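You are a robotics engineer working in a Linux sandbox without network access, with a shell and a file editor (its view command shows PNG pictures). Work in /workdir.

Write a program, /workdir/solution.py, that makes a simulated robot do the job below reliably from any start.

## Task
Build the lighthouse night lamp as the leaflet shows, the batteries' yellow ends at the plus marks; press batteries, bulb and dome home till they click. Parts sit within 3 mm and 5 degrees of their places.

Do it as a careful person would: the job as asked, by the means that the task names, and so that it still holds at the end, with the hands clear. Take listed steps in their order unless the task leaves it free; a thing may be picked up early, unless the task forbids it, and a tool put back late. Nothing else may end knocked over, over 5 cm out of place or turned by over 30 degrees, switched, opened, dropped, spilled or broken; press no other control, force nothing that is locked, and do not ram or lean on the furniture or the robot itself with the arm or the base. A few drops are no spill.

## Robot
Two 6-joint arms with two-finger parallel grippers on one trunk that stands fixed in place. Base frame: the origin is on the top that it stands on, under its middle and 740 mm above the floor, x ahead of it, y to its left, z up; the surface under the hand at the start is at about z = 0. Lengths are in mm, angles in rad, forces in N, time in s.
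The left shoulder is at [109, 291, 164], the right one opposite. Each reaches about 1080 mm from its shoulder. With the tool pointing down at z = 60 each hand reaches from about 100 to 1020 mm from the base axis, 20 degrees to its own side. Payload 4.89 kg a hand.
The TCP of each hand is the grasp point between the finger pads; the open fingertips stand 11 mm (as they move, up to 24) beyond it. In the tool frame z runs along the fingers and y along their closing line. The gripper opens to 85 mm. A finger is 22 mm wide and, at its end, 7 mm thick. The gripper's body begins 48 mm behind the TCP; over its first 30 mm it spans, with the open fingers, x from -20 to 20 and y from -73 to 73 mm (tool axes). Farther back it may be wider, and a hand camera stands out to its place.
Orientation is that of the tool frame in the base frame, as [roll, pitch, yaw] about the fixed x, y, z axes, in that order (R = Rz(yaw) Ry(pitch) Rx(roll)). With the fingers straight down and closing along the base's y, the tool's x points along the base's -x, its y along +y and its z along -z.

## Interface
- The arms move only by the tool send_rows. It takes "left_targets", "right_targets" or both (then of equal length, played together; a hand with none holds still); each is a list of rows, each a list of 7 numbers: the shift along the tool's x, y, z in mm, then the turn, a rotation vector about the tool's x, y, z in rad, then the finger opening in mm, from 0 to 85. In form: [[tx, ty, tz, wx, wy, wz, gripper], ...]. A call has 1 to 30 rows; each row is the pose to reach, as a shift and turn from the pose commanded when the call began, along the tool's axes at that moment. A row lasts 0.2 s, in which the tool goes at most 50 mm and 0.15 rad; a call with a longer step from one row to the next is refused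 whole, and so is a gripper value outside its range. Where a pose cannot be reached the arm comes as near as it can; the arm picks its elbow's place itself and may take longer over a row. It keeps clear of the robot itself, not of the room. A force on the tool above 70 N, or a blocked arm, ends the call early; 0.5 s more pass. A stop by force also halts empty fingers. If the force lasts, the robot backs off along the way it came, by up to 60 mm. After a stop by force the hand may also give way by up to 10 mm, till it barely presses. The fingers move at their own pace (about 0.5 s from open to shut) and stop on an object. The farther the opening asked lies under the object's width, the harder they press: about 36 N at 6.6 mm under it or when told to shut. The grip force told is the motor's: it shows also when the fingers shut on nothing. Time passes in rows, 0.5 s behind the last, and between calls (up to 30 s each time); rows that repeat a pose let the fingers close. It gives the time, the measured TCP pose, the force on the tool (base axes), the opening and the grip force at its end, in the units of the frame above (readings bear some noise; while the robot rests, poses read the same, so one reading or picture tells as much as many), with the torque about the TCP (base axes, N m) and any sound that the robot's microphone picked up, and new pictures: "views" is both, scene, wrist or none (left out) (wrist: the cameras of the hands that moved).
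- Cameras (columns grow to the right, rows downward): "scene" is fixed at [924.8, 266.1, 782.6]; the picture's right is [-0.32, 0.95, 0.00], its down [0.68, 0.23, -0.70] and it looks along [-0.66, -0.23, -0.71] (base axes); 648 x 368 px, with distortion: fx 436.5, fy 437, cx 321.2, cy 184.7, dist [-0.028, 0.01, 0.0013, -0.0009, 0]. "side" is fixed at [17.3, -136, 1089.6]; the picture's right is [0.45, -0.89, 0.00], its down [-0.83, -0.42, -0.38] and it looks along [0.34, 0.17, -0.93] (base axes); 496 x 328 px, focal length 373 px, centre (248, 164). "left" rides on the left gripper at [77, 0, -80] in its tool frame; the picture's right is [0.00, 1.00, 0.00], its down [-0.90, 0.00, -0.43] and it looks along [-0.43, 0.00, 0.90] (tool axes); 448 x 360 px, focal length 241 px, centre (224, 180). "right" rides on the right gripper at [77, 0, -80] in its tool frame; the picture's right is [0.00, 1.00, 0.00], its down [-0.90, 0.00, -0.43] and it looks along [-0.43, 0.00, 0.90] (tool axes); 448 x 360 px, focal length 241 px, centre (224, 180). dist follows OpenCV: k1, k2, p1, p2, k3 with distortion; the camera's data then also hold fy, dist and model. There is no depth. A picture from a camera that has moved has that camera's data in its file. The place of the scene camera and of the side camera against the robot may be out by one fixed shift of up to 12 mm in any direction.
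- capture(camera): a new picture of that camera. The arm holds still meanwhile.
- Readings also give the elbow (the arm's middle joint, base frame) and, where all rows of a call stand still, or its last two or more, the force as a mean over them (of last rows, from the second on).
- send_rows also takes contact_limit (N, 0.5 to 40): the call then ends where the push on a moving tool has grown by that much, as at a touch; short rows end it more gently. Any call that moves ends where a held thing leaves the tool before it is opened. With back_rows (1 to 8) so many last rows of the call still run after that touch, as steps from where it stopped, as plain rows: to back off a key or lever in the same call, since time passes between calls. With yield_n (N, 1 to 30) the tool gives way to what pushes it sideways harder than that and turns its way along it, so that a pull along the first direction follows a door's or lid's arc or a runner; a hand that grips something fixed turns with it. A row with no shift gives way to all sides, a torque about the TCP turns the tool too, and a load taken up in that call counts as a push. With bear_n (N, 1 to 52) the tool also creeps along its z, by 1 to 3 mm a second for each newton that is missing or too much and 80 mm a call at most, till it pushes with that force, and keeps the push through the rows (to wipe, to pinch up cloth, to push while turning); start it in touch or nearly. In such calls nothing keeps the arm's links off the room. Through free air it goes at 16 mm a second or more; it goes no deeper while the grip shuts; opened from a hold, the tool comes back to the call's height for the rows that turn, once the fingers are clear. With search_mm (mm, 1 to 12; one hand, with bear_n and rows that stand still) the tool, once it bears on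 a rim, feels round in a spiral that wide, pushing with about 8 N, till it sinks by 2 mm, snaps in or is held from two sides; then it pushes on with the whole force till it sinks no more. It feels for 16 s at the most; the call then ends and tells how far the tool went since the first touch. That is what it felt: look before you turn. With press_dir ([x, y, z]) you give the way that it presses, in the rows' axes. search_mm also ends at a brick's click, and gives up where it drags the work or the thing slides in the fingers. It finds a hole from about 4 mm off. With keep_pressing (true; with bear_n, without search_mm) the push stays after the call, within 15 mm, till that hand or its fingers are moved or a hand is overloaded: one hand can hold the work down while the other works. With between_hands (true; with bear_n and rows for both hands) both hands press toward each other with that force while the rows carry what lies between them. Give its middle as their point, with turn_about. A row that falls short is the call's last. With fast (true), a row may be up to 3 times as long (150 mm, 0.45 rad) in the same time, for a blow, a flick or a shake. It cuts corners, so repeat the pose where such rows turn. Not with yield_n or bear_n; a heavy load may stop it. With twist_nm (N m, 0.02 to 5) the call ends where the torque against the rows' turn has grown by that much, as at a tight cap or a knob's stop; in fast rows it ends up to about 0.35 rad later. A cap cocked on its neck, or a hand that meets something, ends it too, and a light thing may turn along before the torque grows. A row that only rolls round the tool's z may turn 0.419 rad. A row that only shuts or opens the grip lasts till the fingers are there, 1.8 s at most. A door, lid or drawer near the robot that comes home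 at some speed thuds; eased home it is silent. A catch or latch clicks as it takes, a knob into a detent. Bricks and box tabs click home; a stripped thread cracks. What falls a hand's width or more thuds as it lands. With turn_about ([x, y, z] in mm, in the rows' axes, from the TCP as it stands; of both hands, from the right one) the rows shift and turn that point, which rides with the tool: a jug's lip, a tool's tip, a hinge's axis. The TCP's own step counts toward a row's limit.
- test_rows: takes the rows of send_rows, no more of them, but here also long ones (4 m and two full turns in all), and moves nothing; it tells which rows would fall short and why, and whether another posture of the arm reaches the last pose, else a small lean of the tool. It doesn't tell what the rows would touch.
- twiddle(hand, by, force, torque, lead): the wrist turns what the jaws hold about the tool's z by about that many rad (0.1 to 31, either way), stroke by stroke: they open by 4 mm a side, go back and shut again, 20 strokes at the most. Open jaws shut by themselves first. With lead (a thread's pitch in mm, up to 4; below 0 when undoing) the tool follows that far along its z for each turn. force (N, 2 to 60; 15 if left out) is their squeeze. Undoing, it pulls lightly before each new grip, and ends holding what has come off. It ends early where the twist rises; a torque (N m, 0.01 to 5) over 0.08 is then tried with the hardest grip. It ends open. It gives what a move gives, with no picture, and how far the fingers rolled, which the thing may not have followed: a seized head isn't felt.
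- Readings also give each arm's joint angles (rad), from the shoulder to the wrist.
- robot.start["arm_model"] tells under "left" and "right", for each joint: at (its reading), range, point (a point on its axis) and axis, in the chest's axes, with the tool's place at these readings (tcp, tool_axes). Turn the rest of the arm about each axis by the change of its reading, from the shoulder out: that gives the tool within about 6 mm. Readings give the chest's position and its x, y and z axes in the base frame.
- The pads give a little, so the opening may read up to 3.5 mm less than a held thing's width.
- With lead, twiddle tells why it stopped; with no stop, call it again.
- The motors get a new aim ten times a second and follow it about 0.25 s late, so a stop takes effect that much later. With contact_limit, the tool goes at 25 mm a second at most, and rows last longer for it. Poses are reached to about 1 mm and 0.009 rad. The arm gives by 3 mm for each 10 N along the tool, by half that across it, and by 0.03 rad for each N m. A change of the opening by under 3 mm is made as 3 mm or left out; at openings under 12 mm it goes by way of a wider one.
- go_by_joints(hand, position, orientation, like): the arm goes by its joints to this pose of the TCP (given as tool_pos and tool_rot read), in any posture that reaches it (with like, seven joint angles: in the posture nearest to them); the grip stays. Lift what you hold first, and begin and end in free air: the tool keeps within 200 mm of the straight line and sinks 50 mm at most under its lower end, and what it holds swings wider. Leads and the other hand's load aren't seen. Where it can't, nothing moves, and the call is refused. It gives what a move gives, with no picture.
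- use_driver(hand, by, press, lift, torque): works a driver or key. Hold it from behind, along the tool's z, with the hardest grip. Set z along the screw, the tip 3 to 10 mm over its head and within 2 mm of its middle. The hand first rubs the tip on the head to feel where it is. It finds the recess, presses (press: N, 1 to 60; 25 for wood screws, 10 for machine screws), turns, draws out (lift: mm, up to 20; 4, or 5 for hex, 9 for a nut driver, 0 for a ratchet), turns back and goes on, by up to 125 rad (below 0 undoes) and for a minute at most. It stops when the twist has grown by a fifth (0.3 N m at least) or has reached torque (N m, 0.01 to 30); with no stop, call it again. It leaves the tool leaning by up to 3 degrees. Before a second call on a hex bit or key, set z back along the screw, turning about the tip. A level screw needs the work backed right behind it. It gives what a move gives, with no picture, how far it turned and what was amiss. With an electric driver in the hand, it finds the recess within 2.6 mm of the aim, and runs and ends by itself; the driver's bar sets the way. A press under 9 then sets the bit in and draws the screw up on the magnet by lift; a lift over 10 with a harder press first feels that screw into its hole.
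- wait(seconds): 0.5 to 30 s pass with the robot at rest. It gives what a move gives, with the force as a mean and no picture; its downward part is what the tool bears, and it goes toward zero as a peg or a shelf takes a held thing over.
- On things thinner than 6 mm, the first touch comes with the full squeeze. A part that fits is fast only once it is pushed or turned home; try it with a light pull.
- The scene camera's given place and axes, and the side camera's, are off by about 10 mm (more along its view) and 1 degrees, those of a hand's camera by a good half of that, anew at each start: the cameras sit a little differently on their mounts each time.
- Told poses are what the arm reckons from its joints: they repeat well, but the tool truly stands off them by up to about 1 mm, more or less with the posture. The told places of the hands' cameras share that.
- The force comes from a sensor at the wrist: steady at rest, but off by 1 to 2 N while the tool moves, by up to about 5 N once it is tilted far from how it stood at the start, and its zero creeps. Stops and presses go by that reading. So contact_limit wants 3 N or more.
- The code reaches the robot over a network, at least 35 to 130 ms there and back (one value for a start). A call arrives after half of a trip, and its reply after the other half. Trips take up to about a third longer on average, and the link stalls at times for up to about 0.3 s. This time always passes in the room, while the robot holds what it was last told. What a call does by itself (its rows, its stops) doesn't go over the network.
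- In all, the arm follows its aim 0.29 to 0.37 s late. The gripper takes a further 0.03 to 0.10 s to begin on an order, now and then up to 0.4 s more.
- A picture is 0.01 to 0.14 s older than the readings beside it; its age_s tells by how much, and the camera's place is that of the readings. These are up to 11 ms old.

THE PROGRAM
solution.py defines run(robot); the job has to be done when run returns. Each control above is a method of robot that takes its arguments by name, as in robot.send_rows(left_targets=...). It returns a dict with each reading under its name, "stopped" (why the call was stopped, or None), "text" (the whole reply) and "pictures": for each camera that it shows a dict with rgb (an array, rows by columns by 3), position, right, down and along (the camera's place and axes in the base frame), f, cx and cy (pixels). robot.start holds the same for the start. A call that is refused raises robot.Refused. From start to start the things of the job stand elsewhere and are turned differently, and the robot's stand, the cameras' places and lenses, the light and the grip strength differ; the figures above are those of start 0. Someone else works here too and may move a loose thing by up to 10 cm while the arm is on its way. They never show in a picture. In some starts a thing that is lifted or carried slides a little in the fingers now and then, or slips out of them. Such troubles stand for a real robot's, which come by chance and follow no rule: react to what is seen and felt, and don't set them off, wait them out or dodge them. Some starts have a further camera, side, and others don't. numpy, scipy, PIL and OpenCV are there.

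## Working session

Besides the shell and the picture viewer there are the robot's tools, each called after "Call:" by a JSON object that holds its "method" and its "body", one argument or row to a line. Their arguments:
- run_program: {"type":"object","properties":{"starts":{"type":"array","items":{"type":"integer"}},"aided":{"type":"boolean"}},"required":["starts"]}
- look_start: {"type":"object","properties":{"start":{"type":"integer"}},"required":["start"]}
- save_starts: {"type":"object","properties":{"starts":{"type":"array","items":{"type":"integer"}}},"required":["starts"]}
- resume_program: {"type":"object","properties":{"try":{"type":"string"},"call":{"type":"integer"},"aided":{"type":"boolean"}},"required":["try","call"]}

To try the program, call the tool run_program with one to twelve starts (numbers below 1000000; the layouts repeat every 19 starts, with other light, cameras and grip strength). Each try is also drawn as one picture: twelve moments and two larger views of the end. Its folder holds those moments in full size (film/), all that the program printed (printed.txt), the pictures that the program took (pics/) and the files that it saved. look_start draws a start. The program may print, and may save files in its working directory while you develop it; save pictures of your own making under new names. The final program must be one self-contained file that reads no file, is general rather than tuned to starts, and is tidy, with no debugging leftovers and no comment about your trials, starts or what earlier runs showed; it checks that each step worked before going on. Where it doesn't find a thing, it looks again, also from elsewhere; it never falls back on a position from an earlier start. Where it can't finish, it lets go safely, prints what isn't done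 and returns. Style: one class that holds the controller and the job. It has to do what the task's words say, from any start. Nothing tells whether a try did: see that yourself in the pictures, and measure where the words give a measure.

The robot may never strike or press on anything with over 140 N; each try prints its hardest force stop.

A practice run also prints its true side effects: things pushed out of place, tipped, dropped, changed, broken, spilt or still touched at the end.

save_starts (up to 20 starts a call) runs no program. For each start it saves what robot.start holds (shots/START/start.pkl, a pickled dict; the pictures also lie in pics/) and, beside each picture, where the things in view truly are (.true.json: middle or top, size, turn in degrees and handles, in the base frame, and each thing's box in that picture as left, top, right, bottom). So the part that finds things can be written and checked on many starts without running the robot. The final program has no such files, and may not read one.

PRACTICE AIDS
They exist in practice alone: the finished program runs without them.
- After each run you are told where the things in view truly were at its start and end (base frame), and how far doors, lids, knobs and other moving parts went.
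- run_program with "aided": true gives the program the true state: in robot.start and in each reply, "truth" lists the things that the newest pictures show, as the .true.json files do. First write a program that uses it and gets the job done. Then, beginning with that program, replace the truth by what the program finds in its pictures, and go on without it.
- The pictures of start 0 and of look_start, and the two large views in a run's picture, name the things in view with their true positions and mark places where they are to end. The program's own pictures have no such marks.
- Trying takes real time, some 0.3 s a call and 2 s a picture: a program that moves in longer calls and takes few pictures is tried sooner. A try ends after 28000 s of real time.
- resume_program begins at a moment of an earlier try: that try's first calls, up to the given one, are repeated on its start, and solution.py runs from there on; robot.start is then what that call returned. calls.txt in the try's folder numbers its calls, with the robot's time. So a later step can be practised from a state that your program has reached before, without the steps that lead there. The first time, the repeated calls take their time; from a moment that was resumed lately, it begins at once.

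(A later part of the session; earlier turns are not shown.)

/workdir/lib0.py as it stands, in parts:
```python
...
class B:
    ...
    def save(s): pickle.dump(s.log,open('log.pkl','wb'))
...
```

```bash
cd /workdir; md5sum solution.py final_v1.py; wc solution.py; ls runs | tail -15; for n in 200 210 211 202 205; do echo $n; ls runs/024_start$n/pics/*.png | tail -8; done
```

```text
068853a3b99123be43f87ab720955ede  solution.py
068853a3b99123be43f87ab720955ede  final_v1.py
  1851  12680 101254 solution.py
023_start125
023_start128
023_start129
023_start130
024_start200
024_start201
024_start202
024_start203
024_start204
024_start205
024_start206
024_start207
024_start209
024_start210
024_start211
200
runs/024_start200/pics/731_left.png
runs/024_start200/pics/733_left.png
runs/024_start200/pics/736_left.png
runs/024_start200/pics/738_left.png
runs/024_start200/pics/740_left.png
runs/024_start200/pics/742_left.png
runs/024_start200/pics/744_left.png
runs/024_start200/pics/746_left.png
210
runs/024_start210/pics/743_left.png
runs/024_start210/pics/745_left.png
runs/024_start210/pics/748_left.png
runs/024_start210/pics/750_left.png
runs/024_start210/pics/752_left.png
runs/024_start210/pics/754_left.png
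runs/024_start210/pics/756_left.png
runs/024_start210/pics/758_left.png
211
runs/024_start211/pics/869_left.png
runs/024_start211/pics/871_left.png
runs/024_start211/pics/875_left.png
runs/024_start211/pics/878_left.png
runs/024_start211/pics/880_left.png
runs/024_start211/pics/882_left.png
runs/024_start211/pics/885_left.png
runs/024_start211/pics/887_left.png
202
runs/024_start202/pics/669_left.png
runs/024_start202/pics/671_left.png
runs/024_start202/pics/676_left.png
runs/024_start202/pics/679_left.png
runs/024_start202/pics/681_left.png
runs/024_start202/pics/683_left.png
runs/024_start202/pics/685_left.png
runs/024_start202/pics/687_left.png
205
runs/024_start205/pics/622_left.png
runs/024_start205/pics/625_left.png
runs/024_start205/pics/628_left.png
runs/024_start205/pics/631_left.png
runs/024_start205/pics/633_left.png
runs/024_start205/pics/635_left.png
runs/024_start205/pics/637_left.png
runs/024_start205/pics/639_left.png
```

```bash
cd /workdir; cat runs/024_start210/printed.txt; ls runs/024_start210 runs/024_start210/film; tail -30 runs/024_start210/calls.txt
```

```text
The lamp is built.
runs/024_start210:
calls.txt
film
film.png
pics
printed.txt
solution.py

runs/024_start210/film:
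00_0s.png
01_39s.png
02_78s.png
03_151s.png
04_212s.png
05_294s.png
06_415s.png
07_574s.png
08_751s.png
09_924s.png
10_1080s.png
11_1248s.png
673 1196.5 s send_rows
674 1198.5 s send_rows
675 1199.6 s send_rows
676 1200.6 s send_rows
677 1201.8 s send_rows
678 1203.3 s send_rows
679 1205.1 s send_rows
680 1206.2 s send_rows
681 1209.1 s send_rows
682 1210.7 s send_rows
683 1211.8 s send_rows
684 1213.7 s send_rows
685 1214.8 s send_rows
686 1217.7 s send_rows
687 1218.7 s send_rows
688 1220.1 s send_rows
689 1221.9 s send_rows
690 1223.0 s send_rows
691 1225.9 s send_rows
692 1226.9 s send_rows
693 1228.6 s send_rows
694 1229.7 s send_rows
695 1232.4 s send_rows
696 1233.4 s send_rows
697 1235.2 s send_rows
698 1236.2 s send_rows
699 1239.5 s send_rows
700 1240.6 s send_rows
701 1245.8 s send_rows
702 1247.5 s send_rows
```

```bash
cd /workdir; cat > /tmp/tailsheet.py <<'E'
import sys,glob,os
from PIL import Image, ImageDraw
out=sys.argv[1]; N=int(sys.argv[2]); runs=sys.argv[3:]
W,H=448,360
rows=[]
for r in runs:
    fs=sorted(glob.glob(f'runs/{r}/pics/*_left.png')+glob.glob(f'runs/{r}/pics/*_right.png'),key=lambda f:int(os.path.basename(f).split('_')[0]))
    rows.append((r,fs[-N:]))
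im=Image.new('RGB',(W*4,H*((N+3)//4)*len(rows)))
k=0
for r,fs in rows:
    for f in fs:
        p=Image.open(f).convert('RGB'); ImageDraw.Draw(p).text((4,4),r+' '+os.path.basename(f),fill=(255,255,0))
        im.paste(p,((k%4)*W,(k//4)*H)); k+=1
im.save(out)
E
python3 /tmp/tailsheet.py v/a.png 4 024_start200 024_start210 024_start211
```

```text
(no output)
```

View /workdir/v/a.png

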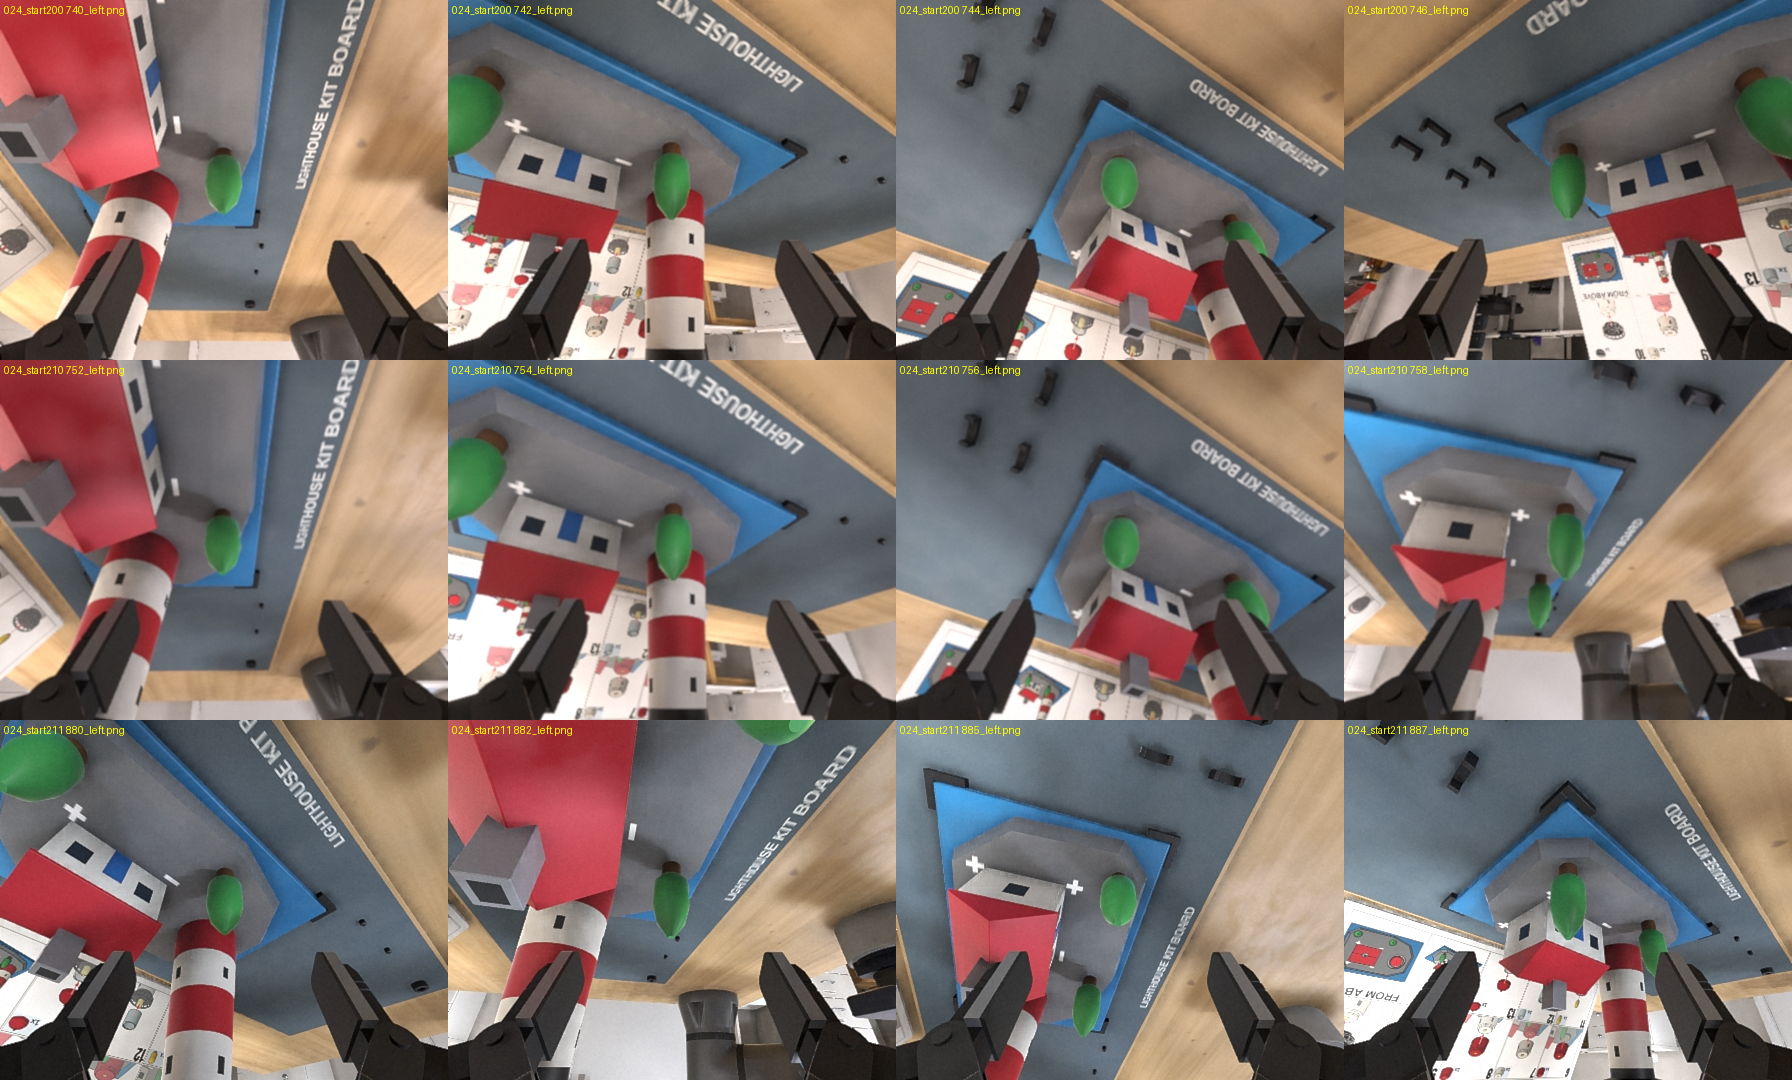

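```bash
cd /workdir; sed -n 1,420p solution.py
```

```text
"""Builds the lighthouse night lamp with two arms and their hand cameras.

Lengths are in mm, angles in rad and forces in N. A pose is a 4 x 4 matrix.
"""
import itertools
import re
from functools import lru_cache
from types import SimpleNamespace as Record

import cv2
import numpy as np
from scipy.spatial import ConvexHull
from scipy.spatial.distance import cdist
from scipy.spatial.transform import Rotation

# ---------------------------------------------------------------------------- poses

X, Y, Z = np.eye(3)
DEG = np.pi / 180


def pose(rotation=np.eye(3), place=(0, 0, 0)):
    result = np.eye(4)
    result[:3, :3], result[:3, 3] = rotation, place
    return result


def shift(x, y, z):
    return pose(place=(x, y, z))


def turn(vector):
    return pose(cv2.Rodrigues(np.array(vector, float))[0])


def inverse(frame):
    return pose(frame[:3, :3].T, -frame[:3, :3].T @ frame[:3, 3])


def carry(frame, points):
    return np.asarray(points, float) @ frame[:3, :3].T + frame[:3, 3]


def unit(vector):
    return vector / (np.linalg.norm(vector, axis=-1, keepdims=True) + 1e-12)


def angle_between(a, b):
    return float(np.arccos(np.clip(unit(a) @ unit(b), -1, 1)))


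def turn_between(a, b):
    """The rotation vector that leads from pose a to pose b, in a's axes."""
    return Rotation.from_matrix(a[:3, :3].T @ b[:3, :3]).as_rotvec()


def swing(a, b):
    """The least turn that brings direction a onto direction b."""
    axis = np.cross(a, b)
    if np.linalg.norm(axis) < 1e-9:
        axis = np.cross(a, X if abs(a[0]) < 0.9 else Y)
    return turn(unit(axis) * angle_between(a, b))


def heading(angle):
    return np.array([np.cos(angle), np.sin(angle), 0.0])


def yaw_of(frame):
    return float(np.arctan2(frame[1, 0] - frame[0, 1], frame[0, 0] + frame[1, 1]))


def wrap(angle, period=2 * np.pi):
    return (angle + period / 2) % period - period / 2


def blend(a, b, share):
    """The pose that lies a share of the way from a to b."""
    return pose((a @ turn(turn_between(a, b) * share))[:3, :3], (a + share * (b - a))[:3, 3])


def glide(a, b, step=4.0):
    """Poses along the straight way from a to b, both included."""
    length = max(np.linalg.norm((b - a)[:3, 3]), 330 * np.linalg.norm(turn_between(a, b)))
    return [blend(a, b, share) for share in np.linspace(0, 1, int(length / step) + 2)]


# ---------------------------------------------------------------------------- solids


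def block(low, high):
    low, high = np.array(low, float), np.array(high, float)
    return Record(frame=pose(place=(low + high) / 2), half=(high - low) / 2, round=False, bore=0.0)


def drum(radius, low, high, x=0.0, y=0.0, bore=-np.inf):
    return Record(frame=shift(x, y, (low + high) / 2), half=np.array([radius, radius, (high - low) / 2]), round=True, bore=bore)


def placed(frame, solids):
    return [Record(frame=frame @ s.frame, half=s.half, round=s.round, bore=s.bore) for s in solids]


def distance_to(solid, points):
    local = np.abs((points - solid.frame[:3, 3]) @ solid.frame[:3, :3])
    if solid.round:
        out = np.hypot(local[..., 0], local[..., 1])
        over = np.stack([np.maximum(out - solid.half[0], solid.bore - out), local[..., 2] - solid.half[2]], -1)
    else:
        over = local - solid.half
    return np.sqrt((np.maximum(over, 0) ** 2).sum(-1)) + np.minimum(over.max(-1), 0)


def top_of(solid):
    return solid.frame[2, 3] + np.abs(solid.frame[2, :3]) @ solid.half


def beads(a, b, count, radius):
    """A string of balls (x, y, z, radius) from a to b."""
    return np.column_stack([np.linspace(a, b, count), np.full(count, float(radius))])


def skin(solids, spacing=7.0):
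    """Points spread over the solids' surfaces, as balls without a radius."""
    found = []
    for solid in solids:
        axes = [np.linspace(-h, h, int(2 * h / spacing) + 2) for h in solid.half]
        if solid.round:
            around = np.linspace(0, 2 * np.pi, int(7 * solid.half[0] / spacing) + 6, endpoint=False)
            local = np.array([solid.half[0] * heading(a) + z * Z for a in around for z in axes[2]])
        else:
            local = np.array(list(itertools.product(*axes)))
            local = local[np.isclose(np.abs(local), solid.half).sum(1) >= 2]
        found.append(carry(solid.frame, local))
    points = np.vstack(found)
    return np.column_stack([points, np.zeros(len(points))])


# ---------------------------------------------------------------------------- the robot

SIDES = ("left", "right")
OTHER = {"left": "right", "right": "left"}
MIRROR = {"left": np.array([1.0, -1.0, 1.0]), "right": np.ones(3)}
SHOULDER = np.array([60.0, -420.0, 164.0])
UPPER_ARM, FOREARM, WRIST, OFFSET, TOOL = 425.0, 392.0, 100.0, 134.0, 242.0
JOINT_LOW = np.array([-2.8, -1.55, 0.22, -1.05, 0.4, -2.92])
JOINT_HIGH = np.array([2.8, 1.85, 2.75, 4.65, 2.74, 2.92])
PARKED = np.array([1.35, -0.3, 1.1, 0.8, np.pi / 2, 0.8])
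OPEN = 85.0
PAD_HALF_WIDTH = 11.0

# Each link is a string of balls between two stations of the arm: (from, to, count, radius).
LINKS = ((0, 1, 5, 61), (2, 3, 12, 52), (4, 5, 5, 60), (5, 6, 13, 44), (7, 8, 6, 43), (9, 10, 5, 43), (11, 12, 5, 42))
LINK_OF = np.repeat(np.arange(len(LINKS)), [link[2] for link in LINKS])
ARM_RADII = np.array([float(LINKS[k][3]) for k in LINK_OF])
MAST = np.vstack([beads((0, 0, 10), (0, 0, 50), 3, 54), beads((-95, 0, 95), (62, 0, 95), 9, 30),
                  beads((0, 0, 100), (-175, 0, 790), 30, 27), beads((-170, 0, 830), (-90, 0, 830), 3, 80)])
COLUMN = {side: placed(pose(place=SHOULDER * MIRROR[side] * [1, 1, 0]), [drum(76, 0, 80), drum(60, 80, 228)])
          for side in SIDES}


def arm_at(side, joints):
    """The tool's poses and the centres of the arm's balls, for rows of six joint angles."""
    pan, lift, elbow, wrist, lean, roll = np.atleast_2d(joints).T[..., None]
    ahead, aside = np.cos(pan) * X + np.sin(pan) * Y, np.cos(pan) * Y - np.sin(pan) * X

    def tipped(angle):
        return ahead * np.sin(angle) + Z * np.cos(angle)

    pitch = lift + elbow - wrist
    forward = tipped(pitch + np.pi / 2)
    knee = SHOULDER + UPPER_ARM * tipped(lift)
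    end = knee + FOREARM * tipped(lift + elbow)
    centre = end + OFFSET * aside + WRIST * forward
    along = aside * np.cos(lean) - tipped(pitch) * np.sin(lean)
    across = -forward * np.cos(roll) - np.cross(along, forward) * np.sin(roll)
    stations = [SHOULDER + 30 * aside, SHOULDER + 150 * aside, SHOULDER + 138 * aside, knee + 138 * aside,
                knee + 150 * aside, knee + 7 * aside, end + 7 * aside, end - 10 * aside, end + OFFSET * aside,
                end + OFFSET * aside - 20 * forward, centre, centre - 20 * along, centre + 105 * along]
    balls = np.concatenate([np.linspace(stations[a], stations[b], n, axis=1) for a, b, n, _ in LINKS], 1)
    flip = MIRROR[side]
    tools = np.tile(np.eye(4), (len(pan), 1, 1))
    tools[:, :3] = np.stack([across * flip, np.cross(along * flip, across * flip), along * flip,
                             (centre + TOOL * along) * flip], -1)
    return tools, balls * flip


def joints_for(side, tool):
    """The joint angles that reach a pose with the elbow up, or None."""
    across, _, along, place = tool[:3].T * MIRROR[side]
    centre = place - TOOL * along - SHOULDER
    spread = np.hypot(centre[0], centre[1])
    if spread < OFFSET + 35:
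        return None
    pan = np.arctan2(centre[1], centre[0]) - np.arcsin(OFFSET / spread)
    ahead, aside = heading(pan), heading(pan + np.pi / 2)
    pitch = np.arctan2(-along @ ahead, -along[2])
    forward = ahead * np.cos(pitch) - Z * np.sin(pitch)
    end = centre - WRIST * forward
    bend = ((end @ ahead) ** 2 + end[2] ** 2 - UPPER_ARM ** 2 - FOREARM ** 2) / (2 * UPPER_ARM * FOREARM)
    if abs(bend) >= 1:
        return None
    elbow = np.arccos(bend)
    lift = np.arctan2(end @ ahead, end[2]) - np.arctan2(FOREARM * np.sin(elbow), UPPER_ARM + FOREARM * bend)
    roll = np.arctan2(across @ np.cross(forward, along), -across @ forward)
    joints = np.array([pan, lift, elbow, lift + elbow - pitch, np.arccos(np.clip(along @ aside, -1, 1)), roll])
    return joints if np.all(joints >= JOINT_LOW) and np.all(joints <= JOINT_HIGH) else None


def fingertip(opening):
    """How far the fingertips stand beyond the TCP; they advance as they shut."""
    return 11 + 0.925 * (np.sqrt(57.15 ** 2 - (opening / 2 - 4.9) ** 2) - 43.04)


@lru_cache(maxsize=64)
def hand_balls(opening):
    """The gripper with its camera as balls in the tool frame."""
    tip, y = fingertip(opening), opening / 2
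    joint = (0, 56 + opening / 9, -59 - 0.31 * opening)
    finger = [beads((-9, y + d, tip - 2), (9, y + d, tip - 2), 4, 2) for d in (2, 5)]
    finger += [beads((x, y + 6, tip - 11), (x, y + 6, tip - 35), 4, 6) for x in (-6, 0, 6)]
    finger += [beads((x, y + 9, tip - 45), (x, 13, -75), 5, 8) for x in (-11, 11)]
    finger += [beads((x, y + 17, tip - 46), (x, y + 25, tip - 49), 2, 9) for x in (-5, 5)]
    finger = np.vstack(finger + [beads((0, y + 25, tip - 58), joint, 4, 11)])
    body = [beads((0, -20, -68), (0, 20, -68), 3, 20), beads((0, -26, -90), (0, 26, -90), 2, 22),
            beads((0, 0, -122), (0, 0, -140), 2, 42), beads((-45, -12, -96), (-45, 12, -96), 2, 21),
            beads((79, -8, -97), (79, 8, -97), 2, 21), beads((45, 0, -115), (60, 0, -108), 2, 12)]
    return np.vstack([finger, finger * [1, -1, 1, 1]] + body)


def guard_balls(opening):
    """The balls round its hand that the robot keeps off its own body."""
    knuckle, tip = 33.5 + 0.3 * opening, opening / 2 + 1.5
    return np.array([(0, knuckle, -62, 42), (0, -knuckle, -62, 42), (0, tip, 0, 35), (0, -tip, 0, 35),
                     (70, 0, -105, 48), (-24, 0, -102, 54)])


def clearance(side, joints, opening, scene, load=np.zeros((0, 4))):
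    """For rows of joint angles: the gap to the things, and the room beyond what the robot keeps from itself."""
    tools, arm = arm_at(side, joints)
    guard, balls = guard_balls(opening), np.vstack([hand_balls(opening), load])
    hand = np.vstack([guard, balls])
    points = np.concatenate([arm, hand[:, :3] @ tools[:, :3, :3].transpose(0, 2, 1) + tools[:, None, :3, 3]], 1)
    radii = np.concatenate([ARM_RADII, hand[:, 3]])
    link = np.concatenate([LINK_OF, np.full(len(guard), len(LINKS)), np.full(len(balls), len(LINKS) + 1)])
    real, outline = link != len(LINKS), link <= len(LINKS)
    kept = radii + np.where(link < len(LINKS), 22, 0)

    def to_solid(solid, chosen, sizes):
        return (distance_to(solid, points[:, chosen]) - sizes[chosen]).min(1)

    def to_balls(others, chosen, sizes):
        gaps = (cdist(points[:, chosen].reshape(-1, 3), others[:, :3]) - others[:, 3]).min(1)
        return (gaps.reshape(len(points), -1) - sizes[chosen]).min(1)

    things = [(points[:, real, 2] - radii[real]).min(1), to_balls(np.vstack([MAST, scene.arm]), real, radii) - 4]
    things += [to_solid(solid, real & (link >= 3), radii) for solid in COLUMN["left"] + COLUMN["right"]]
    reach = cdist(points.reshape(-1, 3), [s.frame[:3, 3] for s in scene.solids]) - np.tile(radii, len(points))[:, None]
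    things += [to_solid(solid, real, radii) for solid, nearest in zip(scene.solids, reach.min(0))
               if nearest - np.linalg.norm(solid.half) < 25]
    own = [to_solid(solid, outline & (link >= 3), kept) for solid in COLUMN["left"] + COLUMN["right"]]
    own += [to_balls(MAST, link <= 4, kept) - 3, to_balls(scene.arm, outline, kept)]
    for inner, outer in ((link <= 1, outline & (link >= 5)), (link == 3, link == len(LINKS))):
        apart = np.linalg.norm(points[:, inner, None] - points[:, None, outer], axis=-1)
        own.append((apart - radii[inner, None] - kept[outer]).min((1, 2)))
    return np.column_stack([np.min(things, 0), np.min(own, 0)])


def between(a, b, step=0.02):
    """Joint angles along the straight way from a to b, both included."""
    weight = np.array([1, 1, 1, 0.5, 0.5, 0.25])
    return np.linspace(a, b, int(np.abs((b - a) * weight).max() / step) + 2)


def grow_path(start, goal, passable):
    """A way between two postures by random trees from both ends, or None."""
    rng = np.random.default_rng(len(start))
    low = np.maximum(np.minimum(start, goal) - 0.7, JOINT_LOW)
    high = np.minimum(np.maximum(start, goal) + 0.7, JOINT_HIGH)
    trees = [[[start]], [[goal]]]
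    for count in range(400):
        aim = rng.uniform(low, high)
        growing, waiting = trees[count % 2], trees[1 - count % 2]
        branch = min(growing, key=lambda b: np.linalg.norm(b[-1] - aim))
        node = branch[-1] + unit(aim - branch[-1]) * rng.uniform(0.1, 0.6)
        if not passable(branch[-1], node):
            continue
        growing.append(branch + [node])
        facing = min(waiting, key=lambda b: np.linalg.norm(b[-1] - node))
        if passable(node, facing[-1]):
            path = growing[-1] + facing[::-1]
            path = path[::-1] if count % 2 else path
            short = [0]
            while short[-1] < len(path) - 1:
                k = short[-1]
                short.append(next(j for j in range(len(path) - 1, k, -1) if j == k + 1 or passable(path[k], path[j])))
            return [path[k] for k in short]
    return None


def viewpoint(target, distance, azimuth, elevation):
    """The pose of a camera that looks at a point, with the fingers on the far side."""
    along = -np.cos(elevation) * heading(azimuth) - np.sin(elevation) * Z
    right = heading(azimuth - np.pi / 2)
    return pose(np.column_stack([right, np.cross(along, right), along]), target - distance * along)


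# ---------------------------------------------------------------------------- what things look like


def piece(colour, points, clear=False, hollow=False, faint=False):
    """A convex piece. A clear one hides nothing; a hollow one has its colour round it; a faint one counts less."""
    hull = ConvexHull(np.array(points, float))
    planes = hull.equations[np.unique(np.round(hull.equations, 3), axis=0, return_index=True)[1]]
    return Record(colour=colour, points=hull.points[hull.vertices], planes=planes, clear=clear, hollow=hollow, faint=faint)


def lathe(colour, profile, at=(0, 0), **traits):
    """A piece turned about z from a profile of (radius, height)."""
    count = 32 if max(r for r, _ in profile) > 10 else 16
    rim = np.array([heading(2 * np.pi * k / count) for k in range(count)]) * (1 + 3.3 / count ** 2)
    return piece(colour, np.vstack([rim * r + (*at, z) for r, z in profile]), **traits)


def disc(colour, radius, z, at=(0, 0), **traits):
    return lathe(colour, [(radius, z - 0.1), (radius, z + 0.1)], at, **traits)


def slab(colour, xs, ys, zs, frame=np.eye(4), **traits):
    return piece(colour, carry(frame, list(itertools.product(xs, ys, zs))), **traits)


def shape_of(pieces):
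    points, opaque = np.vstack([p.points for p in pieces]), [k for k, p in enumerate(pieces) if not p.clear]
    ends, middle = np.cumsum([len(p.points) for p in pieces]), (points.min(0) + points.max(0)) / 2
    return Record(points=points, spans=list(zip([0, *ends[:-1]], ends)), middle=middle,
                  radius=np.linalg.norm(points - middle, axis=1).max(), opaque=np.array(opaque, int),
                  planes=np.vstack([np.zeros((0, 4))] + [pieces[k].planes for k in opaque]).astype(np.float32),
                  firsts=np.cumsum([0] + [len(pieces[k].planes) for k in opaque[:-1]]),
                  colours=np.array([p.colour for p in pieces]), hollow=np.array([p.hollow for p in pieces]),
                  faint=np.array([p.faint for p in pieces]))


# ---------------------------------------------------------------------------- the kit
# A part's frame lies in the middle of its underside. The base's frame has the trees at -y and the plus marks at +x.

HOUSE_AT, TOWER_AT, PEGS = (40.0, 16.0), (-64.0, 14.0), ((-22.0, -52.2), (91.0, -52.2))
BOARD_TOP, ISLAND_TOP = 9.0, 20.0
SHORE = ((-54.3, 71.9), (74.9, 69.1), (108.6, 28.9), (111.9, -47.8), (87.9, -71.1), (-18.0, -73.7), (-78.9, -56.3),
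         (-106.1, -18.4), (-100.3, 48.2))
HOLDER_AT, HOLDER_SEAT = (-345.0, -100.0), 2.8


def island():
    """The base with its battery holder, as a shape and as solids."""
    middle = shift(*HOUSE_AT, 0)
    shore = [(x, y, ISLAND_TOP) for x, y in SHORE]
    pieces = [slab("blue", (-125, 125), (-85, 85), (0, 6.4)),
              piece("grey", shore + [(1.068 * x, 1.062 * y, 6.4) for x, y in SHORE]),
              piece("grey", shore + [(x, y, z + 0.1) for x, y, z in shore], clear=True),
              lathe("grey", [(24.1, 20), (24.1, 24.2)], TOWER_AT), disc("grey", 23.5, 25.7, TOWER_AT),
              disc("yellow", 4.6, 25.8, TOWER_AT)]
    solids = [block((-125, -85, 0), (125, 85, 6.4)), block((-112, -76, 0), (117, 76, 20)), drum(24.2, 20, 26, *TOWER_AT)]
    for peg in PEGS:
        pieces += [lathe("grey", [(2.6, 20), (2.6, 27.6)], peg), disc("grey", 2.6, 27.6, peg)]
        solids.append(drum(2.6, 20, 28, *peg))
    for s, t in itertools.product((1, -1), repeat=2):
        pieces.append(slab("white", (30.2 * s, 43.6 * s), (34.9 * t, 39.1 * t), (19.9, 20.1), middle))
        walls = [((15.4 * s, 20.8 * s), (15.5 * t + 8 * u, 15.5 * t + 10.2 * u), (20, 30.8)) for u in (1, -1)]
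        walls.append(((29.8 * s, 33.3 * s), (19.2 * t, 26.3 * t), (20, 25.4)))
        if s > 0:
            pieces.append(slab("white", (34.8, 39), (30.3 * t, 43.7 * t), (19.9, 20.1), middle))
        if t > 0:
            walls.append(((25.8 * s, 28.9 * s), (-22.7, 22.7), (20, 32.8)))
        pieces += [slab("black", *wall, middle) for wall in walls]
        solids += placed(middle, [block(np.min(wall, 1), np.max(wall, 1)) for wall in walls])
    return shape_of(pieces), solids


def kind_of(name, pieces, solids, places, grips, tips, folds=0, depth=6.0, catch=0.0, centre=None, usual=(0,)):
    """A kind of part.

    places: where it belongs on the base. grips: (height, width, closing line or None for any).
    tips: the turns, in degrees, that lay it into its other poses of rest. folds: how often it
    looks the same in a turn (0 if always). depth: how far it sinks into its seat.
    catch: how much of that it has to be pressed, till it clicks.
    """
    shape = shape_of(pieces)
    centre = shape.middle if centre is None else centre * Z
    rests = [turn(np.array(tip) * DEG) @ shift(*-centre) for tip in [0 * Z, *tips]]
    return Record(name=name, shape=shape, colour=pieces[0].colour, solids=solids, places=places, grips=grips, folds=folds,
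                  rests=[shift(0, 0, -carry(rest, shape.points)[:, 2].min()) @ rest for rest in rests], depth=depth,
                  catch=catch, centre=centre, usual=usual, skin=skin(solids, 5.0), size=np.ptp(shape.points, axis=0))


def ring(name, colour, radius, level):
    pieces = [lathe(colour, [(radius, 0), (radius - 2, 29.8)]), disc(colour, radius - 2, 29.8),
              lathe(colour, [(radius - 6.2, 29.8), (radius - 6.2, 34.8), (radius - 7.6, 36)]),
              disc(colour, radius - 7.6, 36), disc("yellow", 4.9, 36.1)]
    if colour == "white":
        pieces += [slab("black", (-2.2, 2.2), (radius - 1.7, radius - 0.7), (12.4, 20), turn(Z * k * np.pi / 2))
                   for k in range(4)]
    return kind_of(name, pieces, [drum(radius, 0, 15), drum(radius - 1, 15, 30), drum(radius - 6, 30, 36)],
                   [shift(*TOWER_AT, ISLAND_TOP + 30 * level)], [(15, 2 * radius - 1, None)], [94 * Y, 180 * Y],
                   4 * (colour == "white"))


def kit():
    """The kinds of parts in the leaflet's order."""
    house = [slab("white", (-37, 37), (-30, 30), (0, 39.9)),
             slab("white", (-33.6, 33.6), (-26.6, 26.6), (39.8, 39.9), clear=True, hollow=True)]
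    for side in (np.eye(4), turn(Z * np.pi)):
        house += [slab("blue", (-6.1, 6.1), (30, 30.4), (0.1, 25.3), side),
                  slab("black", (37, 37.4), (-6.6, 6.6), (16, 27.2), side)]
        house += [slab("black", (14.3 * s, 27.5 * s), (30, 30.4), (16, 27.2), side) for s in (1, -1)]
    gable = ((-32.6, 6.3), (32.6, 6.3), (-32.6, 7.3), (32.6, 7.3), (0, 27))
    roof = [piece("red", [(x, y, z) for x in (-40, 40) for y, z in gable]), slab("grey", (-8, 8), (-7, 7), (15, 45.8)),
            slab("black", (-3.8, 3.8), (-3.8, 3.8), (45.8, 46)), slab("red", (-33, 33), (-26, 26), (0, 6.3), faint=True)]
    slopes = [block((-40, -half, 0), (40, half, top)) for half, top in ((32.6, 12), (24, 17), (16, 22), (8, 27))]
    crown = [(8.6, 11.1), (10.7, 15), (11.2, 21), (11.7, 28), (11.1, 36), (9.0, 44), (5.4, 50), (2.3, 55.6)]
```

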